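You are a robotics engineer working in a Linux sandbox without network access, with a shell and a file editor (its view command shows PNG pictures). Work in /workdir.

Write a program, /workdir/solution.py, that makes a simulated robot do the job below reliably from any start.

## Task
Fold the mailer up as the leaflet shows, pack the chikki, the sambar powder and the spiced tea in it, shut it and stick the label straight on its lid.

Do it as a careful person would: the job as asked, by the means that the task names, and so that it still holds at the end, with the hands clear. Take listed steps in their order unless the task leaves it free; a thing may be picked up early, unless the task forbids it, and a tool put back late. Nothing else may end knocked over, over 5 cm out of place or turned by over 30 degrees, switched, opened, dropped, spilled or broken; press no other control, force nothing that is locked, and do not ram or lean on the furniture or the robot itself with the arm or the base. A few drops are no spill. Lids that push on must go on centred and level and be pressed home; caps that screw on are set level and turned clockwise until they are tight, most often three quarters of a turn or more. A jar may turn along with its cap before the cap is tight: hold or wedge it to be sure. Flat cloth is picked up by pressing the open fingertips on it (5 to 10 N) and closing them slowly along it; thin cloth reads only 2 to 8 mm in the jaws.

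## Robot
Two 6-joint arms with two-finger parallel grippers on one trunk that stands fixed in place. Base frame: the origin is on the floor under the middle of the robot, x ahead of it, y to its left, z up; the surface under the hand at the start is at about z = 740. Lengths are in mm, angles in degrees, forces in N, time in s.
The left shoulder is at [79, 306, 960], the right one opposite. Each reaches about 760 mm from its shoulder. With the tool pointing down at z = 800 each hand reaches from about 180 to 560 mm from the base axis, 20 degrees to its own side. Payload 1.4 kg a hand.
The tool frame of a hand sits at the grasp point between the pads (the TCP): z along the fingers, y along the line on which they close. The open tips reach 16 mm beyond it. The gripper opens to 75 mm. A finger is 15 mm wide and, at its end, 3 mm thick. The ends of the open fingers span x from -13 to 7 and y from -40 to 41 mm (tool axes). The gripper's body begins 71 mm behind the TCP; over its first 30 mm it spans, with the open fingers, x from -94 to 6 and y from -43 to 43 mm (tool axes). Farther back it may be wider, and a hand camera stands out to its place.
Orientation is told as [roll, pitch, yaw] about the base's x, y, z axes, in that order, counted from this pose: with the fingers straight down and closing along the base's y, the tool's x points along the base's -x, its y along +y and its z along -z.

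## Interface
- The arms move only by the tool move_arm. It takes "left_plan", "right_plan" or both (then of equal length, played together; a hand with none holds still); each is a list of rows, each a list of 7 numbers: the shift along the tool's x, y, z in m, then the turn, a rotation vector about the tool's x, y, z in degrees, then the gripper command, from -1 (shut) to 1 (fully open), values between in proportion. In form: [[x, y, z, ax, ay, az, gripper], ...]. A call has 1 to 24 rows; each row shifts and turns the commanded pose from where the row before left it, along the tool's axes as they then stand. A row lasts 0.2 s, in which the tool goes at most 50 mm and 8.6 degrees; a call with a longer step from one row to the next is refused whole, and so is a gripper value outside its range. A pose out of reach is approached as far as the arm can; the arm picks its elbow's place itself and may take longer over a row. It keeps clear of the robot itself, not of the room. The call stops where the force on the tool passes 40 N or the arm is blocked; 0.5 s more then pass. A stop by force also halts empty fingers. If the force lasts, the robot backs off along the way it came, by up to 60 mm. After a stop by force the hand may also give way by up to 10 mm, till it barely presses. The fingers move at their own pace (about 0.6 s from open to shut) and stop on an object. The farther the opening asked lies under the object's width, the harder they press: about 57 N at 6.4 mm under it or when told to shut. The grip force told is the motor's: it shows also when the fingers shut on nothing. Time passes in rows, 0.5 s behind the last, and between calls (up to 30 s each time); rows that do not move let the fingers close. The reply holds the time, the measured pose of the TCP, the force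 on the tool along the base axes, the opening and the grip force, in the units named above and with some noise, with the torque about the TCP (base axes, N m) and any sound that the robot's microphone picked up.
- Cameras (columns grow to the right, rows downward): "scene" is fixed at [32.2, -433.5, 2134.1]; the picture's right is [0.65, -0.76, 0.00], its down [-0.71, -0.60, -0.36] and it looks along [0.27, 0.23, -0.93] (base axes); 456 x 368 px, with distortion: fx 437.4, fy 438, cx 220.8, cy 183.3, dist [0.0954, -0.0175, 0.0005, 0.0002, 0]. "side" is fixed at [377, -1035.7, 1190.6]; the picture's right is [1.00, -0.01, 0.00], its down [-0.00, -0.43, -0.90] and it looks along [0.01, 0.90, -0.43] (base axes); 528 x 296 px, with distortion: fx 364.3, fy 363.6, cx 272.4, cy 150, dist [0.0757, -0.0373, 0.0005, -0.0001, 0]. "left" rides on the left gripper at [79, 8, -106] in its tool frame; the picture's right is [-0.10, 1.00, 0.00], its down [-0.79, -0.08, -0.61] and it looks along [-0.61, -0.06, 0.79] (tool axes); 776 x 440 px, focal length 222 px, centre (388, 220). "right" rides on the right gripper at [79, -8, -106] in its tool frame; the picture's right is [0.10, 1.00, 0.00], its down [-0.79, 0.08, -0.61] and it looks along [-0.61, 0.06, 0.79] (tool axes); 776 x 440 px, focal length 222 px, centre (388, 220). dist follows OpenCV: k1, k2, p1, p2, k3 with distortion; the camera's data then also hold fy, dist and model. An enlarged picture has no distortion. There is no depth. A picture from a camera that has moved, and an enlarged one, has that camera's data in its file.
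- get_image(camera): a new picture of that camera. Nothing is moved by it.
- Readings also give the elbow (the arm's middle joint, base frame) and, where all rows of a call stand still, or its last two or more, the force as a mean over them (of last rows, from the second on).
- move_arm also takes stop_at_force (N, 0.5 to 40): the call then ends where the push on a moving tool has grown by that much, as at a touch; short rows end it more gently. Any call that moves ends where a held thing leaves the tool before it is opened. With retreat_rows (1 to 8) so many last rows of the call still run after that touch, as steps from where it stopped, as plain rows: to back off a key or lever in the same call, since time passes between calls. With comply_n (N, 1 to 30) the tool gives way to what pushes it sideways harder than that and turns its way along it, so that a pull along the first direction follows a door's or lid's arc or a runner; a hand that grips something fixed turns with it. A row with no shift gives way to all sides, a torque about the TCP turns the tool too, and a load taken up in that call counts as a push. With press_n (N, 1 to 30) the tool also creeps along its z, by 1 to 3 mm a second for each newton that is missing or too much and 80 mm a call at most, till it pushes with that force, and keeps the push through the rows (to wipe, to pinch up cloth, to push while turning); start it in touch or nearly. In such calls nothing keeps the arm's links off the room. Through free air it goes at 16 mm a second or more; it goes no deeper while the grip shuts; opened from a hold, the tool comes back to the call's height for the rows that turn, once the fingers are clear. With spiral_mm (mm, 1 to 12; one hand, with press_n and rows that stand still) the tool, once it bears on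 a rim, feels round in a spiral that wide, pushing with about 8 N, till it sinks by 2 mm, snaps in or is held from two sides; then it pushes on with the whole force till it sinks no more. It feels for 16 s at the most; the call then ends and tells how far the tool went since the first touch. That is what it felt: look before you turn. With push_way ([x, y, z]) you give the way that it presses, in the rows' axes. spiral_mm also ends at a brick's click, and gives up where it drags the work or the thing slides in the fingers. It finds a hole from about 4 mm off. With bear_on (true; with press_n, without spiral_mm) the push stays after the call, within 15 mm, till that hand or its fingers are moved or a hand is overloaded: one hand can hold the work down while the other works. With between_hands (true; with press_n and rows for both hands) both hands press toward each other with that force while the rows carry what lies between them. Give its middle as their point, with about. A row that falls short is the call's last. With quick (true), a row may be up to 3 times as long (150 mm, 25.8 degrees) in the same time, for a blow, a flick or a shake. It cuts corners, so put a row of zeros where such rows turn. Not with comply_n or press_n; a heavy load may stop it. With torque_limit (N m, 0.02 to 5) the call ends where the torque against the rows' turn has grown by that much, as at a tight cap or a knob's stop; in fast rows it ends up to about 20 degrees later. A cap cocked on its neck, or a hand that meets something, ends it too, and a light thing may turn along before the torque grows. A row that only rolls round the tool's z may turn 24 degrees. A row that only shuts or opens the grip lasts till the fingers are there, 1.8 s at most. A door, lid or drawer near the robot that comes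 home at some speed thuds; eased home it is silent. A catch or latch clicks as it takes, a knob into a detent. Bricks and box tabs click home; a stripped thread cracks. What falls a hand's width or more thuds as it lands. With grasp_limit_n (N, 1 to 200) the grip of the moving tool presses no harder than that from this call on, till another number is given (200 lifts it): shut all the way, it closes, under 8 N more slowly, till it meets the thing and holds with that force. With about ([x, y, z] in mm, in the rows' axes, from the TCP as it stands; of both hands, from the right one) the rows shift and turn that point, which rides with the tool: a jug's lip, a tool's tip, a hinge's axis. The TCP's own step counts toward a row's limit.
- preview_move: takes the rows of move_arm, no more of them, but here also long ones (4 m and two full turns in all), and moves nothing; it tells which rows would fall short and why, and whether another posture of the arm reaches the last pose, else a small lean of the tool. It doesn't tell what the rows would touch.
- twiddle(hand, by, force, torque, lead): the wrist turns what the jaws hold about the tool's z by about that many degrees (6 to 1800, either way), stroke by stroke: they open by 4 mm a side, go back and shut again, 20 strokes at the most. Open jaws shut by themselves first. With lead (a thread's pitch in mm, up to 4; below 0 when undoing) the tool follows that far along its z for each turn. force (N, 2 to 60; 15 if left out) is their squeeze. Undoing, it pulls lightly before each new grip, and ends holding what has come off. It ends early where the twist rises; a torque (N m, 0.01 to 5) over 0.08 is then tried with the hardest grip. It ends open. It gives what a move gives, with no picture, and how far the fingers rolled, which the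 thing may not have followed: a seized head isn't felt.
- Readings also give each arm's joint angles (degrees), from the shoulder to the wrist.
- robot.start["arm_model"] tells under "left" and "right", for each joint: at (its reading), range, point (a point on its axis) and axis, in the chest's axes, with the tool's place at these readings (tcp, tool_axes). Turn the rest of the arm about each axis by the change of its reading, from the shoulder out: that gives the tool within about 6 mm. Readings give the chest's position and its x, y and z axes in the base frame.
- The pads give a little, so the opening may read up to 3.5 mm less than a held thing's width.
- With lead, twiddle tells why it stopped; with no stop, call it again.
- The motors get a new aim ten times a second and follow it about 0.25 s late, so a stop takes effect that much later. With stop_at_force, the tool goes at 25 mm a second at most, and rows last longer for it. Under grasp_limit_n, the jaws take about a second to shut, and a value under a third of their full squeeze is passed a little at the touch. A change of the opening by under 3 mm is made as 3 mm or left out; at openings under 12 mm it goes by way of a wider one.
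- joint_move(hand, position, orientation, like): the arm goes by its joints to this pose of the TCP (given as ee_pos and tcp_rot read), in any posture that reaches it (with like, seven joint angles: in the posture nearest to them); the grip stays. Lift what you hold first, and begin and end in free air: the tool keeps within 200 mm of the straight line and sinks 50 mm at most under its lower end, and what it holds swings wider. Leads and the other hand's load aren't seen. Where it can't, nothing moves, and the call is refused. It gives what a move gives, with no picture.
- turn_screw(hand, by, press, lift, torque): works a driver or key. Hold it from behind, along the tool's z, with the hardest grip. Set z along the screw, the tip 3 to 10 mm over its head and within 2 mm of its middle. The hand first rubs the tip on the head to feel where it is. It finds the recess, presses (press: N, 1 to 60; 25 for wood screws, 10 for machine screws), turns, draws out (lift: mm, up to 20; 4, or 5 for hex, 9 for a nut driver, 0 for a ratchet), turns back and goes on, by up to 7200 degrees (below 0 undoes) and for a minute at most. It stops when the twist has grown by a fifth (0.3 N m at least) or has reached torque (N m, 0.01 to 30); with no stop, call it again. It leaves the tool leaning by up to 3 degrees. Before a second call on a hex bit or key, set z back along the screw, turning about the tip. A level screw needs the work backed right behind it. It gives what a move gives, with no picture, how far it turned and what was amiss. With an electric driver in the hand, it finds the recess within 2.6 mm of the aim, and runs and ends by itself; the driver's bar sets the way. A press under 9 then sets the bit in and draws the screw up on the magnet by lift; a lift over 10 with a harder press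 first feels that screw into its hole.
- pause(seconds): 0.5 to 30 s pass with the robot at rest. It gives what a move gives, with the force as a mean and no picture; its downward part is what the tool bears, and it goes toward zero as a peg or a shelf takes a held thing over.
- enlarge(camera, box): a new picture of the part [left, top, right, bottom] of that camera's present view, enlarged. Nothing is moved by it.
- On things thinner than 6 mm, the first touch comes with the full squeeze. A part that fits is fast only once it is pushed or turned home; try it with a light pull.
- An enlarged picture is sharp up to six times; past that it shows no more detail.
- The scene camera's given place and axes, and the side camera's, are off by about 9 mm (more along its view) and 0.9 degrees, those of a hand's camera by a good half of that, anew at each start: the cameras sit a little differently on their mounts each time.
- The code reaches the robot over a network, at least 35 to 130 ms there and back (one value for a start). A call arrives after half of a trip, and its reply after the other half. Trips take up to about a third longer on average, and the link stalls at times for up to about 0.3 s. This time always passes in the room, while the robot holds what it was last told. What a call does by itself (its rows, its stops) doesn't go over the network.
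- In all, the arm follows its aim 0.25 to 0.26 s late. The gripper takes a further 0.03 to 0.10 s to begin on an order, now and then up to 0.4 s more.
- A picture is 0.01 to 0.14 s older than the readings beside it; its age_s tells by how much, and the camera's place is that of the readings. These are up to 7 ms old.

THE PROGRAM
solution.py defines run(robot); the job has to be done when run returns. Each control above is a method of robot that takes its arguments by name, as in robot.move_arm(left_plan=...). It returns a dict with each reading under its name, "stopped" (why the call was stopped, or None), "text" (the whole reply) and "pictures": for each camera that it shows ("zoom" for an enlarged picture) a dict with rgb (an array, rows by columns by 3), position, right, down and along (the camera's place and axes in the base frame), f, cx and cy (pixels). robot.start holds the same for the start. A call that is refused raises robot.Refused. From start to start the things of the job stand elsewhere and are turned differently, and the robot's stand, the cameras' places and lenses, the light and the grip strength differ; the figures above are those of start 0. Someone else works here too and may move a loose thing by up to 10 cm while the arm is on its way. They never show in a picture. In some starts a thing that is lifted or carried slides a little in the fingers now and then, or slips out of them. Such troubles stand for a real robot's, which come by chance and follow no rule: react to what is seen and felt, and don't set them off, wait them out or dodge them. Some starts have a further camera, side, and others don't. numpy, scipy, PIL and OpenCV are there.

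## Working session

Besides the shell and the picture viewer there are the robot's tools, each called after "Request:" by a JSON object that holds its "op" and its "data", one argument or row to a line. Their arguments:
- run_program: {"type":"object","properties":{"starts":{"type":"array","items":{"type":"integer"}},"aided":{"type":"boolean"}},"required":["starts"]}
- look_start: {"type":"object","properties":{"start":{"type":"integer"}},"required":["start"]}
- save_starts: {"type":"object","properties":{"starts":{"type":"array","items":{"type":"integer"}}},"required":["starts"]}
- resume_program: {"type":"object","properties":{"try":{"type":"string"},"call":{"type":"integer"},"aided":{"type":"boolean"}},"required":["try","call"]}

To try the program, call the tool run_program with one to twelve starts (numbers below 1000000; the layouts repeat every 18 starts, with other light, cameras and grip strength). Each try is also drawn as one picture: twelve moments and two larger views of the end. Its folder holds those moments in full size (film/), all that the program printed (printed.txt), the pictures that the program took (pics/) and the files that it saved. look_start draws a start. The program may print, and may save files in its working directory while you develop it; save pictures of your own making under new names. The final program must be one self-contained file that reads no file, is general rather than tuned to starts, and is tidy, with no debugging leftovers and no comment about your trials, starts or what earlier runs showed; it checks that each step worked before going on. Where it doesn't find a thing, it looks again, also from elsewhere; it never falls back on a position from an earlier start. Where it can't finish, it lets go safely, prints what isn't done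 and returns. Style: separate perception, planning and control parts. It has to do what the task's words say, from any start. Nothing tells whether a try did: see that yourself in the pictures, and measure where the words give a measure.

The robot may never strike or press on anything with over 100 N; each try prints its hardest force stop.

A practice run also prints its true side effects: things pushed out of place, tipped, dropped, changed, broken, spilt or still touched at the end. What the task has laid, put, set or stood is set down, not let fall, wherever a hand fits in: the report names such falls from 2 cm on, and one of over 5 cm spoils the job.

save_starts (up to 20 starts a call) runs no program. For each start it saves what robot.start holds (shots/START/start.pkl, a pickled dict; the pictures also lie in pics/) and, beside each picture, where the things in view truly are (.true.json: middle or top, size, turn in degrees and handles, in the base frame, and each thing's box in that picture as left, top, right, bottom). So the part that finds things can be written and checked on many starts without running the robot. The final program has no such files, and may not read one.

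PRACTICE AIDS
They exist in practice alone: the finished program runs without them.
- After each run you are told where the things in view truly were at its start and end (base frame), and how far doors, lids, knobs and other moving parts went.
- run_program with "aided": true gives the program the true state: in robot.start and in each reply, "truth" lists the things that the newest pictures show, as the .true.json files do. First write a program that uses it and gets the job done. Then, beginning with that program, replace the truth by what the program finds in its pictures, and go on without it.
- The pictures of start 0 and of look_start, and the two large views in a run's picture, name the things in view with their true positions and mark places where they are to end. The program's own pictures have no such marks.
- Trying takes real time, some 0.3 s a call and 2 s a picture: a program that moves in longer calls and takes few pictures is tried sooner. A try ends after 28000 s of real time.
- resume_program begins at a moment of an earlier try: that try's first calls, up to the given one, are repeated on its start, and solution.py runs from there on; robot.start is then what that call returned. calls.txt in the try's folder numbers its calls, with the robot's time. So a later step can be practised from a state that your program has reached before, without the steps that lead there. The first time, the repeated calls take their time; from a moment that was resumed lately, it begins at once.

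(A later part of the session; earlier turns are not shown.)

```bash
cd /workdir && cat parts/60_things* parts/64_lid*
```

```text
# ============================================================================
# Control: finding things, moving cartons, and bringing the mailer to its place
# ============================================================================

def survey(crew):
    """Finds the mailer and the other things, from further views as long as one is missing."""
    scene, shots, missing = crew.scene, [], ["mailer"]
    for view in VIEWS:
        new = crew.overview(*view)
        if "mailer" in missing and not scene.seek_mailer(new, np.r_[-180:180:4], 350):
            continue
        for shot in new if shots else ():
            scene.fit(shot)
        shots += new
        missing = scene.find_things(shots, CARTONS) if len(shots) > 2 else ["things"]
        if not missing:
            break
    require(not missing, "not found: " + ", ".join(missing))
    for hand in crew.hands:
        calibrate(crew, hand)
    scene.find_things(shots, CARTONS)
    scene.surveyed = True


def calibrate(crew, hand):
    """Looks at the blank from several postures, from which the arm's own errors come out."""
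    foot, shots = hand.linkage.foot * (1, 1, 0), []
    toward = crew.frame[:3, 3] * (1, 1, 0) - foot
    spot = foot + unit(toward) * min(np.linalg.norm(toward), 420) + EZ * crew.frame[2, 3]
    for height, pitch, lean, turn in ((55, 0, 0, 0), (80, 0, -25, -90), (80, -25, 15, -30)):
        rotation = (rot(EZ * (heading(toward) + 45 * hand.sign)) @ rot(EY * pitch) @ rot(EX * lean * hand.sign)
                    @ rot(EZ * turn * hand.sign))
        crew.swing(hand, crew.local(Aim(spot + EZ * height, rotation @ FINGERS_DOWN, 75)))
        crew.scene.look(hand)
        shots.append(crew.scene.shot)
    crew.scene.learn_fingertips(hand, shots)
    crew.park(hand)


def seek_carton(crew, name):
    """Finds a carton that has been dropped or moved."""
    for view in VIEWS:
        if crew.scene.find_carton([shot.colours() for shot in crew.overview(*view)], name, tumbled=True):
            return
    raise Unfinished(f"finding the {name}")


def pick_up(crew, name, targets):
    """targets: a function that gives, for a hand, the poses in the mailer's frame where it may set the carton down."""
    scene = crew.scene
    for _ in range(3):
        block = scene.cartons[name]
        ways = [Carry(hand, crew.angles, block.size, crew.local(block.frame), targets(hand)) for hand in crew.hands]
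        ease, carry = best_of(ways, crew.frame, scene.blocks(but=name))
        require(ease > -0.5, "no hand reaches it")
        hand = carry.hand
        crew.release(crew.other(hand))
        crew.make_way(crew.other(hand), carry.sweep(crew.frame))
        crew.swing(hand, carry.take(carry.source, 55).but(gap=75))
        scene.look(hand)
        if not scene.sharpen_carton(name):
            seek_carton(crew, name)
        elif remoteness(block.frame, scene.cartons[name].frame) < 40:
            break
    else:
        raise Trouble("it keeps moving")
    source = crew.local(scene.cartons[name].frame)
    crew.go(hand, carry.take(source, 28), gain=0.8)
    crew.go(hand, carry.take(source), gain=0.5, step=15)
    del scene.cartons[name]
    crew.grip(hand, carry.take(source).but(gap=0), block.size[1] - 8, rows=6, grasp_limit_n=28)
    hand.load, crew.carry = carry.load(), carry
    crew.go(hand, *[carry.take(source, up).but(gap=0) for up in (10, 60)])


def set_down(crew, in_box):
    carry, hand = crew.carry, crew.carry.hand
    crew.swing(hand, carry.put(0, 95 if in_box else 55))
    if in_box:
        crew.look(hand)
        crew.go(hand, carry.put(0, 70), gain=0.8)
    require(hand.gap > carry.size[1] - 8, "it has slipped out")
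    crew.go(hand, carry.put(0, 28), gain=0.8, step=20)
    crew.go(hand, carry.put(0), step=8, may_stop=True)
    hand.load, free = None, crew.here(hand).but(gap=hand.gap + 6)
    crew.go(hand, *[free] * 4, free.backed(18), step=8, may_stop=True)
    crew.go(hand, free.backed(30), free.but(gap=free.gap - 10).backed(60), free.backed(100), grasp_limit_n=200)


def move_carton(crew, name, targets, in_box=False):
    """Carries a carton to a target, from wherever it is now, and sees where it has come to lie."""
    scene = crew.scene
    try:
        if crew.carry is None:
            if name not in scene.cartons:
                return seek_carton(crew, name)
            pick_up(crew, name, targets)
        hand, target = crew.carry.hand, crew.carry.variant[4]
        set_down(crew, in_box)
    finally:
        if crew.carry and (crew.carry.hand.load is None or crew.carry.hand.gap < crew.carry.size[1] - 8):
            crew.carry.hand.load = crew.carry = None
    scene.expect({}, 0)
    scene.look(hand)
    if not scene.find_carton([scene.shot.colours()], name, (crew.frame @ target)[:3, 3]):
        seek_carton(crew, name)


def clear_ground(crew, frames, balls):
    """Moves aside the cartons that lie where the mailer is to go, or the arms."""
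    scene, ground = crew.scene, crew.scene.ground
    free = needed_ground(ground, frames, crew.angles, np.concatenate([balls, crew.needed]))
    for name in [name for name in CARTONS if name not in {*scene.packed, *crew.immovable}]:
        def clear():
            block = scene.cartons.get(name)
            return block and free[tuple(ground.cell(apply(block.frame, CORNERS * block.size)).T)].min() > 0

        def spots(hand):
            return [crew.local(spot) for spot in spare_spots(ground, free, hand, scene.blocks(but=name))]

        crew.ensure(f"moving the {name} aside", clear, lambda: move_carton(crew, name, spots), 4,
                    lambda: crew.carry is None)
        if not clear():
            crew.immovable.add(name)


def shove(crew, nudges):
    """Both hands push the flat blank along by its notches."""
    move = nudges[0].move
    for nudge_ in nudges:
        crew.swing(nudge_.hand, nudge_.aim(0, 16, 50))
    before = crew.frame.copy()
    for hand in crew.hands:
        crew.look(hand)
    require(remoteness(before, crew.frame) < 25, "the mailer has moved")
    for each in nudges:
        crew.go(each.hand, each.aim(0, 16, 10), gain=0.8)
    crew.together({each.hand: [each.aim(0, 16), each.aim(0, 16).pressing(3)] for each in nudges}, step=10)
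    parts, ways = np.linspace(0, 1, 2 + int(remoteness(np.eye(4), move) / 10)), {}
    for each in nudges:
        aims = [each.aim(0, 16)] + [each.aim(part) for part in parts]
        ahead = [unit(b.place - a.place + 1e-6) for a, b in zip(aims, aims[1:])]
        ways[each.hand] = [aim.but(push=1.5 * way - 3 * EZ) for aim, way in zip(aims, ahead + ahead[-1:])]
    try:
        crew.together(ways)
        crew.together({each.hand: [each.aim(1, 0, 2), each.aim(1, 4, 12), each.aim(1, 4, 70)] for each in nudges})
    finally:
        crew.scene.place_mailer(crew.frame @ move, 12, 4)
    for hand in crew.hands:
        crew.look(hand)


def drag(crew, grip, goal):
    """One hand pulls the mailer along by a wall."""
    hand, base = grip.hand, crew.angles["base"]
    crew.engage(grip)
    crew.take_hold(grip, 1)
    aim, move = crew.here(hand).pressing(1), crew.local(goal)
    for parts in (np.linspace(0, 1, 6)[1:], [1]):
        crew.go(hand, *[aim.into(blend(np.eye(4), move, part)) for part in parts], step=15, gain=vec(0.8, 0.8, 0))
    crew.scene.place_mailer(goal, 6, 2)
    crew.release(hand)
    crew.scene.expect({name: crew.before[name] for name in ("base", "front")}, 3 + abs(base) / 4)
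    crew.look(hand)


def bring_nearer(crew):
    """Gets the mailer nearer to its place, in the way that its present shape allows."""
    scene, goal = crew.scene, crew.place
    way = [blend(crew.frame, goal, part) for part in np.linspace(0, 1, 6)]
    if crew.angles["front"] < 60:
        nudges = plan_shove(crew.hands, crew.frame, goal, scene.ground, scene.fixed())
        require(nudges, "there is no way to shove it")
        way += [crew.frame @ blend(np.eye(4), nudges[0].move, part) for part in (0.5, 1)]
        before = crew.frame.copy()
        clear_ground(crew, way, np.concatenate([each.sweep(crew.frame) for each in nudges]))
        require(remoteness(before, crew.frame) < 25, "the mailer has moved")
        shove(crew, nudges)
    else:
        grips = [WallGrip(hand, crew.angles) for hand in crew.hands if rolled(crew.angles, -hand.sign)]
        grips = grips or [Straddle(hand, crew.angles) for hand in crew.hands]
        grip = max(grips, key=lambda each: min(each.choose(frame, scene.fixed()) for frame in (goal, crew.frame)))
        clear_ground(crew, way, grip.sweep(crew.frame))
        drag(crew, grip, goal)


def move_for(crew, steps, bearable):
    """Brings the mailer to where some steps have room, and clears the cartons out of their way."""
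    scene = crew.scene
    crew.place = choose_place(steps, crew.frame.copy(), crew.angles, scene.ground, scene.fixed(), crew.depth, bearable)
    sweeps = [best_of(each, crew.place, scene.fixed())[1].sweep(crew.place) for each in steps]
    crew.needed = np.concatenate(sweeps + [crew.needed] * (len(steps) == 1))
    crew.ensure("bringing the mailer within reach", lambda: remoteness(crew.frame, crew.place) < 22,
                lambda: bring_nearer(crew), 4, lambda: True)
    clear_ground(crew, [crew.frame], crew.needed)


def make_room(crew, *manoeuvres):
    """Of manoeuvres with the same end, the one with most room, once the mailer lies where there is enough."""
    move_for(crew, [manoeuvres], 0.45)
    return best_of(manoeuvres, crew.frame, crew.scene.blocks())[1]


# ============================================================================
# Control: closing the lid and labelling it
# ============================================================================

def wall_holder(crew, hand):
    side = -hand.sign
    return Press(hand, crew.angles, [(side * 95.5, y, WALL_TOP) for y in (0, -20, -40)], walls(side))


def load_holder(crew, hand):
    """A hand bears on the carton in the middle of the box, out of the way of the wings."""
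    block = min(crew.scene.packed.values(), key=lambda each: abs(each.frame[0, 3]))
    top = apply(block.frame, EZ * block.size[2]) * (1, 0, 1)
    return Press(hand, crew.angles, [top + (-hand.sign * x, y, 0) for x in (0, 12) for y in (-15, 0)], ["base"])


def fold_on_lid(crew, fold, holder, hold):
    """Folds a wing or the flap, or only stands the lid up."""
    hand, angles = fold.hand, crew.angles
    crew.engage(fold, holder, 15)

    def ready(gap, out=0):
        return fold.aim(angles["lid"], angles[fold.name], gap, out)

    crew.approach(hand, lambda: ready(34, 42))
    crew.go(hand, ready(34, 35), gain=0.8)
    crew.go(hand, ready(34), gain=0.5, step=20)
    crew.grip(hand, ready(0), rows=3)
    way, (lid, rest) = fold.way(), fold.end()
    for part in (way[0:3], way[2:5], way[4:7]):
        shapes = [shape for a, b in zip(part, part[1:]) for shape in np.linspace(a, b, 5)[1:]]
        crew.go(hand, *[fold.aim(*shape) for shape in shapes], gain=0.3, turn=7)
    require(hand.gap > 1, "the card has slipped out")
    crew.wait(hold)
    crew.go(hand, *[fold.aim(*shape) for shape in np.linspace(way[-1], (fold.leave, rest), 9)[1:]], turn=7)
    crew.wait(3)
    crew.insist(hand, fold.aim(lid, rest), *[fold.aim(lid, rest, 34)] * 3, fold.aim(lid, rest, 34, 40))
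    crew.inspect(hand, {fold.name: rest, "lid": lid}, 7)


def raise_lid(crew):
    fold = make_room(crew, *[LidRaise(hand, crew.angles) for hand in crew.hands])
    fold_on_lid(crew, fold, wall_holder(crew, crew.other(fold.hand)), 0.5)


def fold_wing(crew, hand):
    fold = make_room(crew, LidFold(hand, crew.angles, ("wing", -hand.sign)))
    fold_on_lid(crew, fold, load_holder(crew, crew.other(hand)), 2)


def fold_flap(crew):
    fold_on_lid(crew, make_room(crew, LidFold(crew.right, crew.angles, "flap")), wall_holder(crew, crew.left), 3)


def roll_wing(crew, hand):
    roll = crew.engage(make_room(crew, WingRoll(hand, crew.angles)), load_holder(crew, crew.other(hand)), 15)
    crew.approach(hand, lambda: roll.ready(35))
    crew.go(hand, roll.ready(), gain=0.8)
    lid, stops = crew.angles["lid"], [crew.angles[roll.wing]] + roll.way() + [roll.TOP]
    for a, b in zip(stops, stops[1:]):
        crew.go(hand, *[roll.aim(roll.shape(angle, lid)) for angle in np.linspace(a, b, 4)[1:]], gain=0.6, step=8)
    crew.wait(4)
    free = roll.aim(roll.shape(88, lid), load=0)
    crew.ease_off(hand, roll.aim(roll.shape(roll.TOP, lid)), roll.aim(roll.shape(135, lid), load=0.5),
                  roll.aim(roll.shape(120, lid), load=0, gap=60), step=15)
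    crew.go(hand, free, free.moved((roll.side * 50, 0, 20)), step=15)
    crew.inspect(hand, {roll.wing: 91}, 6, crew.short_of({roll.wing: 91}))


def shut_lid(crew):
    hand = crew.right
    shut = crew.engage(make_room(crew, Shut(hand, crew.angles)), wall_holder(crew, crew.left), 15)
    crew.approach(hand, lambda: shut.ready(25))
    crew.go(hand, shut.ready(10), gain=0.8)
    for aim, _ in shut.way():
        crew.go(hand, aim, gain=0.4, step=5)
    crew.go(hand, shut.press(80, 85, 1.4), gain=0.5, step=8)
    crew.go(hand, shut.press(90, 95, 1.4), shut.press(90, 95, 3), step=4)
    crew.wait(4)
    crew.go(hand, shut.press(90, 95, 0), shut.press(90, 95, 0, 70))
    crew.release(crew.left)
    crew.scene.expect({"flap": 92}, 3, 4)
    crew.inspect(hand, {"lid": 88}, 6, crew.short_of({"lid": 88}))


def label_presser(crew, hand, y):
    stances = [stance(90 + hand.sign * turn, -hand.sign * lean, -15) for turn in (45, 70, 90) for lean in (15, 25)]
    return Press(hand, crew.angles, [apply(LABEL_ON_LID, (0, y, 0))], ["lid", "flap"], stances)


def take_label(crew):
    """Pinches the label's free end and peels it off the feeder; gives the manoeuvre."""
    scene = crew.scene

    def source():
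        return crew.local(scene.feeder @ LABEL_ON_FEEDER)

    _, stick = best_of([Stick(hand, crew.angles, source()) for hand in crew.hands], crew.frame, scene.blocks())
    hand, pin = stick.hand, label_presser(crew, crew.other(stick.hand), 28)
    crew.choose(pin)
    crew.engage(stick, other_arm=pin.sweep(crew.frame))
    crew.approach(hand, lambda: stick.grip(40, 35, 10).into(source()))
    label, share = scene.find_label(scene.feeder @ LABEL_ON_FEEDER)
    require(share > 0.3, "the label isn't on its feeder")
    label = crew.local(label)
    crew.go(hand, stick.grip(26, 25).into(label), gain=0.8)
    crew.go(hand, stick.grip(26).into(label), gain=0.8, step=10)
    crew.go(hand, *[stick.grip(0).into(label)] * 5)
    hand.load = stick.load()
    crew.go(hand, *[stick.grip(0, 0, up).moved(EY * y).into(label) for up, y in ((10, 1), (25, 5), (45, 12), (70, 12))],
            step=5)
    return stick


def lay_label(crew, stick):
    """Lowers the label from its far end on; the other hand pins that end while the fingers slide off the near one."""
    hand, other = stick.hand, crew.other(stick.hand)
    pin = label_presser(crew, other, 28)
    crew.choose(pin, np.array([hand.balls_at(stick.lay(up).into(crew.frame)) for up in (20, 12)]))
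    crew.swing(other, pin.aim().moved((-other.sign * 20, 17, 50)).but(gap=75))
    crew.look(other)
    crew.swing(hand, stick.lay(58).moved(EZ * 25), make_way=False)
    for up in (12, 6):
        crew.go(hand, stick.lay(58).moved(EZ * up), gain=0.8)
    for up in (54, 45, 32, 20):
        crew.go(hand, stick.lay(up), gain=0.5, step=4)
    for up in (35, 10):
        crew.go(other, pin.aim().moved(EZ * up), gain=0.8)
    crew.go(other, pin.aim(), pin.aim().pressing(8), step=4)
    other.hold, hand.load = pin, None
    crew.go(hand, stick.lay(12), *[stick.lay(12, 12)] * 4)
    crew.go(hand, stick.lay(12, 12, 20), step=3)
    crew.go(hand, stick.lay(12, 12, 50), step=6)
    crew.park(hand)


def smooth_label(crew, hand):
    """Presses the label on, from its far end to its near one."""
    for y in (0, -20, -36):
        aim = label_presser(crew, hand, y)
        crew.choose(aim)
        aim = aim.aim()
        crew.go(hand, crew.here(hand), crew.here(hand).moved(EZ * 14), aim.moved(EZ * 14), step=12)
        crew.go(hand, aim, aim.pressing(8), step=4)
    crew.release(hand)


def stick_label(crew):
    stick = take_label(crew)
    lay_label(crew, stick)
    smooth_label(crew, crew.other(stick.hand))
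    crew.scene.expect({}, 0)
    crew.approach(stick.hand, lambda: Aim((0, -20, WALL_TOP + 60), stance(-90), 75))
    label, share = crew.scene.find_label(crew.frame @ LABEL_ON_LID, 10, 12)
    crew.scene.label = crew.local(label) if share > 0.4 else None
```

```bash
cd /workdir && (time timeout 400 python3 dev/dry.py 4) 2>&1 | tail -5; grep '!!!\|END\|CRASH' -A3 viz/dry4/log.txt | cut -c1-200 | head -40
```

```text
real	1m7.235s
user	1m6.294s
sys	0m1.092s
END #500 t1050 cpu67 E(365 5 -90) front=85/0 back=90/0 lid=88/0 flap=92/0 fe+=87/0 be+=73/0 w+=91/0 o+=90/0 t+=90/0 i+=90/0 fe-=87/0 be-=73/0 w-=91/0 o-=90/0 t-=90/0 i-=90/0    
```

Request:
{"op": "run_program", "data": {
  "starts": [0,2,4,5,6,7,9,10,12,13,14,16],
  "aided": true
}}

```text
start 0: the program ran to its end; ended at 609 s after 330 calls; force stops 0; side effects: none; picture: runs/087_start0/film.png
truly, at the start (base frame, mm): mailer middle [430.0, -55.0, 741.0], turned -78.0 degrees; chikki middle [466.0, -539.0, 749.0], turned -163.0 degrees; mailer inside top [434.0, -55.0, 743.0], turned -78.0 degrees; sambar powder middle [387.0, 283.0, 751.0], turned -107.0 degrees; spiced tea middle [400.0, -350.0, 751.0], turned -130.0 degrees; label middle [577.0, -318.0, 815.0], turned -78.0 degrees; mailer right front ear middle [368.0, -193.0, 741.0], turned to -0.0 degrees (shut 90.0, open 0.0); mailer right inner wall middle [472.0, -250.0, 741.0], turned to 0.0 degrees (shut 90.0, open 0.0); mailer right wall top middle [465.0, -217.0, 741.0], turned to 0.0 degrees (shut 90.0, open 0.0); mailer right outer wall middle [457.0, -182.0, 741.0], turned to -0.0 degrees (shut 90.0, open 0.0); mailer front wall middle [341.0, -75.0, 741.0], turned to 0.0 degrees (shut 90.0, open 0.0);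 mailer left inner wall middle [387.0, 139.0, 741.0], turned to 0.0 degrees (shut 90.0, open 0.0); mailer right back ear middle [543.0, -155.0, 741.0], turned to 0.0 degrees (shut 90.0, open 0.0); mailer left wall top middle [395.0, 106.0, 741.0], turned to 0.0 degrees (shut 90.0, open 0.0); label feeder middle [614.0, -310.0, 777.0], turned -78.0 degrees; mailer left outer wall middle [402.0, 72.0, 741.0], turned to -0.0 degrees (shut 90.0, open 0.0)
truly, at the end (base frame, mm): mailer middle [401.0, -20.0, 741.0], turned -87.0 degrees; chikki middle [466.0, -539.0, 749.0], turned -163.0 degrees; mailer inside top [405.0, -19.0, 743.0], turned -87.0 degrees; sambar powder middle [396.0, 397.0, 751.0], turned -164.0 degrees; spiced tea middle [374.0, -450.0, 751.0], turned 153.0 degrees; label middle [577.0, -318.0, 815.0], turned -78.0 degrees; mailer right wall top middle [408.0, -157.0, 794.0], turned to 33.4 degrees (shut 90.0, open 0.0); mailer left inner wall middle [391.0, 178.0, 751.0], turned to 14.6 degrees (shut 90.0, open 0.0); mailer right inner wall middle [407.0, -129.0, 810.0], turned to 71.5 degrees (shut 90.0, open 0.0); mailer left wall top middle [393.0, 145.0, 742.0], turned to 0.4 degrees (shut 90.0, open 0.0); mailer left lid wing middle [509.0, 96.0, 848.0], turned to 8.9 degrees (shut 90.0, open 0.0); mailer right outer wall middle [407.0, -138.0, 766.0], turned to 51.2 degrees (shut 90.0, open 0.0); mailer left back ear middle [440.0, 86.0, 778.0], turned to 70.9 degrees (shut 90.0, open 0.0); mailer left outer wall middle [394.0, 110.0, 742.0], turned to 0.7 degrees (shut 90.0, open 0.0); mailer right front ear middle [370.0, -119.0, 774.0], turned to 84.3 degrees (shut 90.0, open 0.0); mailer left front ear middle [360.0, 76.0, 774.0],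 turned to 84.1 degrees (shut 90.0, open 0.0)
truly, parts that move: mailer right front ear turns from 90 (shut) to 0 (open) degrees: -0 at the start, -14.7 to 144.5 on the way, 84.3 at the end; mailer right inner wall turns from 90 (shut) to 0 (open) degrees: 0 at the start, 0 to 121 on the way, 71.5 at the end; mailer right wall top turns from 90 (shut) to 0 (open) degrees: 0 at the start, -2.6 to 60.7 on the way, 33.4 at the end; mailer right outer wall turns from 90 (shut) to 0 (open) degrees: -0 at the start, -0.2 to 90.4 on the way, 51.2 at the end; mailer front wall turns from 90 (shut) to 0 (open) degrees: 0 at the start, 0 to 142 on the way, 83.6 at the end; mailer left inner wall turns from 90 (shut) to 0 (open) degrees: 0 at the start, 0 to 39 on the way, 14.6 at the end; mailer right back ear turns from 90 (shut) to 0 (open) degrees: 0 at the start, -0.5 to 122 on the way, 73.4 at the end; mailer left wall top turns from 90 (shut) to 0 (open) degrees: 0 at the start, -2.5 to 0.8 on the way, 0.4 at the end

start 2: the program ran to its end; ended at 636 s after 333 calls; force stops 0; side effects: none; picture: runs/087_start2/film.png
truly, at the start (base frame, mm): mailer middle [270.0, 41.0, 741.0], turned -51.0 degrees; chikki middle [422.0, -293.0, 749.0], turned -40.0 degrees; mailer inside top [273.0, 43.0, 743.0], turned -51.0 degrees; sambar powder middle [458.0, 418.0, 751.0], turned -103.0 degrees; spiced tea middle [253.0, -197.0, 751.0], turned -26.0 degrees; label middle [540.0, -245.0, 815.0], turned -72.0 degrees; mailer back wall middle [340.0, 98.0, 741.0], turned to -0.0 degrees (shut 90.0, open 0.0); mailer right inner wall middle [395.0, -114.0, 741.0], turned to 0.0 degrees (shut 90.0, open 0.0); mailer right wall top middle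 [373.0, -87.0, 741.0], turned to 0.0 degrees (shut 90.0, open 0.0); mailer lid middle [409.0, 154.0, 741.0], turned to -0.0 degrees (shut 90.0, open 0.0); mailer right front ear middle [277.0, -110.0, 741.0], turned to -0.0 degrees (shut 90.0, open 0.0); mailer right outer wall middle [352.0, -60.0, 741.0], turned to -0.0 degrees (shut 90.0, open 0.0); mailer right back ear middle [415.0, 3.0, 741.0], turned to 0.0 degrees (shut 90.0, open 0.0); mailer left back ear middle [263.0, 191.0, 741.0], turned to 0.0 degrees (shut 90.0, open 0.0); mailer right lid wing middle [479.0, 68.0, 741.0], turned to 0.0 degrees (shut 90.0, open 0.0); mailer left lid wing middle [341.0, 240.0, 741.0], turned to 0.0 degrees (shut 90.0, open 0.0)
truly, at the end (base frame, mm): mailer middle [357.0, 60.0, 741.0], turned -94.0 degrees; chikki middle [388.0, -383.0, 749.0], turned -14.0 degrees; mailer inside top [361.0, 60.0, 743.0], turned -94.0 degrees; sambar powder middle [369.0, 468.0, 751.0], turned -150.0 degrees; spiced tea middle [355.0, -480.0, 751.0], turned -31.0 degrees; label middle [540.0, -245.0, 815.0], turned -72.0 degrees; mailer left inner wall middle [371.0, 258.0, 751.0], turned to 14.7 degrees (shut 90.0, open 0.0); mailer right wall top middle [346.0, -77.0, 794.0], turned to 36.4 degrees (shut 90.0, open 0.0); mailer left wall top middle [369.0, 225.0, 742.0], turned to 0.3 degrees (shut 90.0, open 0.0); mailer left front ear middle [328.0, 160.0, 774.0], turned to 84.0 degrees (shut 90.0, open 0.0); mailer right inner wall middle [349.0, -48.0, 808.0], turned to 72.3 degrees (shut 90.0, open 0.0); mailer left outer wall middle [366.0, 190.0, 742.0], turned to 0.7 degrees (shut 90.0, open 0.0); mailer left back ear middle [409.0, 160.0, 778.0], turned to 70.2 degrees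 (shut 90.0, open 0.0); mailer left lid wing middle [482.0, 161.0, 844.0], turned to 9.8 degrees (shut 90.0, open 0.0); mailer right outer wall middle [348.0, -58.0, 766.0], turned to 51.2 degrees (shut 90.0, open 0.0); mailer right lid wing middle [469.0, -59.0, 841.0], turned to 0.1 degrees (shut 90.0, open 0.0)
truly, parts that move: mailer back wall turns from 90 (shut) to 0 (open) degrees: -0 at the start, -0.1 to 135.1 on the way, 72.3 at the end; mailer right inner wall turns from 90 (shut) to 0 (open) degrees: 0 at the start, 0 to 124.9 on the way, 72.3 at the end; mailer right wall top turns from 90 (shut) to 0 (open) degrees: 0 at the start, -2.6 to 66.4 on the way, 36.4 at the end; mailer lid turns from 90 (shut) to 0 (open) degrees: -0 at the start, -50.7 to 2.4 on the way, -29.9 at the end; mailer right front ear turns from 90 (shut) to 0 (open) degrees: -0 at the start, -27.7 to 146.6 on the way, 85.6 at the end; mailer right outer wall turns from 90 (shut) to 0 (open) degrees: -0 at the start, -0.3 to 90.5 on the way, 51.2 at the end; mailer right back ear turns from 90 (shut) to 0 (open) degrees: 0 at the start, -1.3 to 122.2 on the way, 73.4 at the end; mailer left back ear turns from 90 (shut) to 0 (open) degrees: 0 at the start, -1.4 to 121.4 on the way, 70.2 at the end

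start 4: the program ran to its end; ended at 655 s after 345 calls; force stops 0; side effects: none; picture: runs/087_start4/film.png
truly, at the start (base frame, mm): mailer middle [424.0, 96.0, 741.0], turned -89.0 degrees; chikki middle [410.0, -355.0, 749.0], turned -132.0 degrees; mailer inside top [428.0, 96.0, 743.0], turned -89.0 degrees; sambar powder middle [544.0, 401.0, 751.0], turned -81.0 degrees; spiced tea middle [351.0, -229.0, 751.0], turned -136.0 degrees; label middle [558.0, -235.0, 815.0], turned -80.0 degrees; mailer front wall middle [334.0, 94.0, 741.0], turned to 0.0 degrees (shut 90.0, open 0.0); mailer right inner wall middle [428.0, -103.0, 741.0], turned to 0.0 degrees (shut 90.0, open 0.0); mailer right front ear middle [338.0, -27.0, 741.0], turned to -0.0 degrees (shut 90.0, open 0.0); mailer left front ear middle [333.0, 215.0, 741.0], turned to -0.0 degrees (shut 90.0, open 0.0); mailer right wall top middle [428.0, -69.0, 741.0], turned to 0.0 degrees (shut 90.0, open 0.0); mailer right outer wall middle [427.0, -34.0, 741.0], turned to -0.0 degrees (shut 90.0, open 0.0); mailer left outer wall middle [422.0, 226.0, 741.0], turned to -0.0 degrees (shut 90.0, open 0.0); mailer back wall middle [515.0, 98.0, 741.0], turned to -0.0 degrees (shut 90.0, open 0.0); mailer left wall top middle [421.0, 260.0, 741.0], turned to 0.0 degrees (shut 90.0, open 0.0); label feeder middle [595.0, -228.0, 777.0], turned -80.0 degrees
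truly, at the end (base frame, mm): mailer middle [352.0, 81.0, 741.0], turned -90.0 degrees; chikki middle [371.0, -464.0, 749.0], turned 151.0 degrees; mailer inside top [356.0, 81.0, 743.0], turned -90.0 degrees; sambar powder middle [368.0, 448.0, 751.0], turned 26.0 degrees; spiced tea middle [485.0, -413.0, 751.0], turned 165.0 degrees; label middle [558.0, -235.0, 815.0], turned -80.0 degrees; mailer left inner wall middle [354.0, 278.0, 752.0], turned to 16.8 degrees (shut 90.0, open 0.0); mailer left wall top middle [353.0, 246.0, 742.0], turned to 0.4 degrees (shut 90.0, open 0.0); mailer right wall top middle [351.0, -57.0, 794.0], turned to 38.0 degrees (shut 90.0, open 0.0); mailer left front ear middle [316.0, 179.0, 775.0], turned to 83.8 degrees (shut 90.0, open 0.0); mailer left outer wall middle [353.0, 211.0, 742.0], turned to 0.6 degrees (shut 90.0, open 0.0); mailer left back ear middle [403.0, 184.0, 779.0], turned to 70.2 degrees (shut 90.0, open 0.0); mailer right inner wall middle [351.0, -28.0, 808.0], turned to 70.7 degrees (shut 90.0, open 0.0); mailer left lid wing middle [481.0, 190.0, 839.0], turned to 11.6 degrees (shut 90.0, open 0.0); mailer right outer wall middle [351.0, -37.0, 766.0], turned to 51.1 degrees (shut 90.0, open 0.0); mailer right back ear middle [401.0, -23.0, 779.0], turned to 70.6 degrees (shut 90.0, open 0.0)
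truly, parts that move: mailer front wall turns from 90 (shut) to 0 (open) degrees: 0 at the start, 0 to 139.7 on the way, 82.8 at the end; mailer right inner wall turns from 90 (shut) to 0 (open) degrees: 0 at the start, 0 to 120.1 on the way, 70.7 at the end; mailer right front ear turns from 90 (shut) to 0 (open) degrees: -0 at the start, -10 to 144.4 on the way, 84.3 at the end; mailer left front ear turns from 90 (shut) to 0 (open) degrees: -0 at the start, -10 to 144.1 on the way, 83.8 at the end; mailer right wall top turns from 90 (shut) to 0 (open) degrees: 0 at the start, -1.8 to 67.8 on the way, 38 at the end; mailer right outer wall turns from 90 (shut) to 0 (open) degrees: -0 at the start, -0.1 to 90.4 on the way, 51.1 at the end; mailer left outer wall turns from 90 (shut) to 0 (open) degrees: -0 at the start, -0.1 to 1.9 on the way, 0.6 at the end; mailer back wall turns from 90 (shut) to 0 (open) degrees: -0 at the start, -0.2 to 120.2 on the way, 64.4 at the end

start 5: the program ran to its end; ended at 701 s after 354 calls; force stops 0; side effects: none; picture: runs/087_start5/film.png
truly, at the start (base frame, mm): mailer middle [373.0, 136.0, 741.0], turned -107.0 degrees; chikki middle [305.0, -264.0, 749.0], turned 180.0 degrees; mailer inside top [377.0, 135.0, 743.0], turned -107.0 degrees; sambar powder middle [371.0, 499.0, 751.0], turned -101.0 degrees; spiced tea middle [342.0, -162.0, 751.0], turned 143.0 degrees; label middle [550.0, -161.0, 815.0], turned -65.0 degrees; mailer left outer wall middle [412.0, 260.0, 741.0], turned to -0.0 degrees (shut 90.0, open 0.0); mailer left front ear middle [324.0, 278.0, 741.0], turned to -0.0 degrees (shut 90.0, open 0.0); mailer front wall middle [287.0, 163.0, 741.0], turned to 0.0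 degrees (shut 90.0, open 0.0); mailer left wall top middle [422.0, 293.0, 741.0], turned to 0.0 degrees (shut 90.0, open 0.0); mailer left inner wall middle [432.0, 326.0, 741.0], turned to 0.0 degrees (shut 90.0, open 0.0); mailer left back ear middle [494.0, 225.0, 741.0], turned to 0.0 degrees (shut 90.0, open 0.0); mailer back wall middle [459.0, 109.0, 741.0], turned to -0.0 degrees (shut 90.0, open 0.0); mailer right front ear middle [252.0, 47.0, 741.0], turned to -0.0 degrees (shut 90.0, open 0.0); mailer right outer wall middle [334.0, 12.0, 741.0], turned to -0.0 degrees (shut 90.0, open 0.0); mailer left lid wing middle [578.0, 187.0, 741.0], turned to 0.0 degrees (shut 90.0, open 0.0)
truly, at the end (base frame, mm): mailer middle [331.0, 27.0, 741.0], turned -93.0 degrees; chikki middle [341.0, -461.0, 749.0], turned 152.0 degrees; mailer inside top [335.0, 27.0, 743.0], turned -93.0 degrees; sambar powder middle [371.0, 499.0, 751.0], turned -101.0 degrees; spiced tea middle [458.0, -416.0, 751.0], turned 164.0 degrees; label middle [550.0, -161.0, 815.0], turned -65.0 degrees; mailer right wall top middle [323.0, -110.0, 794.0], turned to 36.5 degrees (shut 90.0, open 0.0); mailer left inner wall middle [342.0, 225.0, 751.0], turned to 14.8 degrees (shut 90.0, open 0.0); mailer right inner wall middle [325.0, -82.0, 808.0], turned to 71.8 degrees (shut 90.0, open 0.0); mailer left wall top middle [340.0, 192.0, 742.0], turned to 0.4 degrees (shut 90.0, open 0.0); mailer right outer wall middle [324.0, -91.0, 766.0], turned to 51.1 degrees (shut 90.0, open 0.0); mailer left front ear middle [300.0, 127.0, 774.0], turned to 84.5 degrees (shut 90.0, open 0.0); mailer left outer wall middle [338.0, 157.0, 742.0], turned to 0.7 degrees (shut 90.0, open 0.0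); mailer left back ear middle [381.0, 128.0, 778.0], turned to 70.7 degrees (shut 90.0, open 0.0); mailer right lid wing middle [441.0, -89.0, 844.0], turned to 0.0 degrees (shut 90.0, open 0.0); mailer right back ear middle [369.0, -77.0, 778.0], turned to 73.7 degrees (shut 90.0, open 0.0)
truly, parts that move: mailer left outer wall turns from 90 (shut) to 0 (open) degrees: -0 at the start, -0.1 to 1.5 on the way, 0.7 at the end; mailer left front ear turns from 90 (shut) to 0 (open) degrees: -0 at the start, -13.4 to 145 on the way, 84.5 at the end; mailer front wall turns from 90 (shut) to 0 (open) degrees: 0 at the start, 0 to 141.3 on the way, 83.8 at the end; mailer left wall top turns from 90 (shut) to 0 (open) degrees: 0 at the start, -1.6 to 0.9 on the way, 0.4 at the end; mailer left inner wall turns from 90 (shut) to 0 (open) degrees: 0 at the start, 0 to 38.8 on the way, 14.8 at the end; mailer left back ear turns from 90 (shut) to 0 (open) degrees: 0 at the start, -2.6 to 122.2 on the way, 70.7 at the end; mailer back wall turns from 90 (shut) to 0 (open) degrees: -0 at the start, -0.2 to 135.7 on the way, 72.9 at the end; mailer right front ear turns from 90 (shut) to 0 (open) degrees: -0 at the start, -13.4 to 144.1 on the way, 84.3 at the end

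start 6: the program ran to its end; ended at 693 s after 359 calls; force stops 0; side effects: none; picture: runs/087_start6/film.png
truly, at the start (base frame, mm): mailer middle [399.0, 138.0, 741.0], turned -125.0 degrees; chikki middle [264.0, -294.0, 749.0], turned 94.0 degrees; mailer inside top [403.0, 136.0, 743.0], turned -125.0 degrees; sambar powder middle [282.0, 369.0, 751.0], turned -91.0 degrees; spiced tea middle [569.0, -153.0, 751.0], turned -112.0 degrees; label middle [417.0, -302.0, 815.0], turned -82.0 degrees; mailer right inner wall middle [285.0, -25.0, 741.0], turned to 0.0 degrees (shut 90.0, open 0.0); mailer right front ear middle [257.0, 90.0, 741.0], turned to -0.0 degrees (shut 90.0, open 0.0); mailer right wall top middle [304.0, 3.0, 741.0], turned to 0.0 degrees (shut 90.0, open 0.0); mailer right outer wall middle [324.0, 32.0, 741.0], turned to -0.0 degrees (shut 90.0, open 0.0); mailer right back ear middle [402.0, -12.0, 741.0], turned to 0.0 degrees (shut 90.0, open 0.0); mailer front wall middle [325.0, 190.0, 741.0], turned to 0.0 degrees (shut 90.0, open 0.0); mailer right lid wing middle [483.0, -56.0, 741.0], turned to 0.0 degrees (shut 90.0, open 0.0); label feeder middle [455.0, -297.0, 777.0], turned -82.0 degrees; mailer back wall middle [473.0, 86.0, 741.0], turned to -0.0 degrees (shut 90.0, open 0.0); mailer left front ear middle [396.0, 288.0, 741.0], turned to -0.0 degrees (shut 90.0, open 0.0)
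truly, at the end (base frame, mm): mailer middle [354.0, 135.0, 741.0], turned -59.0 degrees; chikki middle [264.0, -294.0, 749.0], turned 94.0 degrees; mailer inside top [357.0, 137.0, 743.0], turned -59.0 degrees; sambar powder middle [296.0, 541.0, 751.0], turned 46.0 degrees; spiced tea middle [357.0, -453.0, 751.0], turned 154.0 degrees; label middle [417.0, -302.0, 815.0], turned -82.0 degrees; mailer left lid wing middle [400.0, 292.0, 842.0], turned to -0.4 degrees (shut 90.0, open 0.0); label feeder middle [455.0, -297.0, 777.0], turned -82.0 degrees; mailer left back ear middle [338.0, 249.0, 778.0], turned to 67.2 degrees (shut 90.0, open 0.0); mailer left inner wall middle [251.0, 304.0, 751.0], turned to 16.7 degrees (shut 90.0, open 0.0); mailer left wall top middle [268.0, 276.0, 742.0], turned to 0.3 degrees (shut 90.0, open 0.0); mailer tuck flap middle [510.0, 230.0, 899.0], turned to -5.3 degrees (shut 90.0, open 0.0); mailer left outer wall middle [286.0, 246.0, 742.0], turned to 0.4 degrees (shut 90.0, open 0.0); mailer right wall top middle [426.0, 17.0, 794.0], turned to 35.9 degrees (shut 90.0, open 0.0); mailer lid middle [457.0, 198.0, 841.0], turned to -26.9 degrees (shut 90.0, open 0.0); mailer right front ear middle [374.0, 33.0, 774.0], turned to 84.7 degrees (shut 90.0, open 0.0)
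truly, parts that move: mailer right inner wall turns from 90 (shut) to 0 (open) degrees: 0 at the start, 0 to 120.1 on the way, 71.5 at the end; mailer right front ear turns from 90 (shut) to 0 (open) degrees: -0 at the start, -28 to 145.2 on the way, 84.7 at the end; mailer right wall top turns from 90 (shut) to 0 (open) degrees: 0 at the start, -1.7 to 64.5 on the way, 35.9 at the end; mailer right outer wall turns from 90 (shut) to 0 (open) degrees: -0 at the start, -0.1 to 90.4 on the way, 50.5 at the end; mailer right back ear turns from 90 (shut) to 0 (open) degrees: 0 at the start, -1.4 to 122.3 on the way, 72.3 at the end; mailer front wall turns from 90 (shut) to 0 (open) degrees: 0 at the start, 0 to 147.1 on the way, 84.9 at the end; mailer right lid wing turns from 90 (shut) to 0 (open) degrees: 0 at the start, -0.8 to 37.6 on the way, 9.3 at the end; mailer back wall turns from 90 (shut) to 0 (open) degrees: -0 at the start, -0.1 to 133.2 on the way, 71.2 at the end

start 7: the program ran to its end; ended at 714 s after 391 calls; force stops 0; side effects: none; picture: runs/087_start7/film.png
truly, at the start (base frame, mm): mailer middle [401.0, 96.0, 741.0], turned -104.0 degrees; chikki middle [601.0, -348.0, 749.0], turned -152.0 degrees; mailer inside top [405.0, 95.0, 743.0], turned -104.0 degrees; sambar powder middle [580.0, 301.0, 751.0], turned -51.0 degrees; spiced tea middle [480.0, -154.0, 751.0], turned -28.0 degrees; label middle [569.0, -173.0, 815.0], turned -84.0 degrees; mailer front wall middle [314.0, 118.0, 741.0], turned to 0.0 degrees (shut 90.0, open 0.0); mailer left front ear middle [344.0, 236.0, 741.0], turned to -0.0 degrees (shut 90.0, open 0.0); mailer right front ear middle [285.0, 1.0, 741.0], turned to -0.0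 degrees (shut 90.0, open 0.0); mailer left outer wall middle [433.0, 223.0, 741.0], turned to -0.0 degrees (shut 90.0, open 0.0); mailer right outer wall middle [370.0, -30.0, 741.0], turned to -0.0 degrees (shut 90.0, open 0.0); mailer left wall top middle [441.0, 256.0, 741.0], turned to 0.0 degrees (shut 90.0, open 0.0); mailer back wall middle [489.0, 74.0, 741.0], turned to -0.0 degrees (shut 90.0, open 0.0); mailer right wall top middle [361.0, -63.0, 741.0], turned to 0.0 degrees (shut 90.0, open 0.0); mailer left inner wall middle [450.0, 290.0, 741.0], turned to 0.0 degrees (shut 90.0, open 0.0); mailer left back ear middle [517.0, 192.0, 741.0], turned to 0.0 degrees (shut 90.0, open 0.0)
truly, at the end (base frame, mm): mailer middle [342.0, 41.0, 741.0], turned -90.0 degrees; chikki middle [601.0, -348.0, 749.0], turned -152.0 degrees; mailer inside top [346.0, 41.0, 743.0], turned -90.0 degrees; sambar powder middle [372.0, 405.0, 751.0], turned 18.0 degrees; spiced tea middle [356.0, -415.0, 751.0], turned -22.0 degrees; label middle [569.0, -173.0, 815.0], turned -84.0 degrees; mailer right wall top middle [341.0, -97.0, 794.0], turned to 37.2 degrees (shut 90.0, open 0.0); mailer left inner wall middle [342.0, 239.0, 752.0], turned to 16.5 degrees (shut 90.0, open 0.0); mailer right inner wall middle [341.0, -68.0, 809.0], turned to 68.8 degrees (shut 90.0, open 0.0); mailer left wall top middle [342.0, 206.0, 742.0], turned to 0.4 degrees (shut 90.0, open 0.0); mailer right outer wall middle [341.0, -77.0, 766.0], turned to 51.0 degrees (shut 90.0, open 0.0); mailer left front ear middle [304.0, 139.0, 775.0], turned to 83.8 degrees (shut 90.0, open 0.0); mailer left outer wall middle [342.0, 171.0, 742.0], turned to 0.6 degrees (shut 90.0, open 0.0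); mailer left back ear middle [394.0, 145.0, 780.0], turned to 69.5 degrees (shut 90.0, open 0.0); mailer right back ear middle [393.0, -62.0, 780.0], turned to 71.7 degrees (shut 90.0, open 0.0); mailer right front ear middle [304.0, -56.0, 775.0], turned to 84.0 degrees (shut 90.0, open 0.0)
truly, parts that move: mailer front wall turns from 90 (shut) to 0 (open) degrees: 0 at the start, 0 to 138.1 on the way, 81.6 at the end; mailer left front ear turns from 90 (shut) to 0 (open) degrees: -0 at the start, -6.7 to 144.3 on the way, 83.8 at the end; mailer right front ear turns from 90 (shut) to 0 (open) degrees: -0 at the start, -6.7 to 144.2 on the way, 84 at the end; mailer left outer wall turns from 90 (shut) to 0 (open) degrees: -0 at the start, -0.1 to 1.3 on the way, 0.6 at the end; mailer right outer wall turns from 90 (shut) to 0 (open) degrees: -0 at the start, -0.1 to 90.4 on the way, 51 at the end; mailer left wall top turns from 90 (shut) to 0 (open) degrees: 0 at the start, -1.3 to 0.8 on the way, 0.4 at the end; mailer back wall turns from 90 (shut) to 0 (open) degrees: -0 at the start, -0 to 101 on the way, 60.5 at the end; mailer right wall top turns from 90 (shut) to 0 (open) degrees: 0 at the start, -1 to 73.1 on the way, 37.2 at the end

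start 9: the program ran to its end; ended at 652 s after 336 calls; force stops 1, the hardest at 44 N; side effects: none; picture: runs/087_start9/film.png
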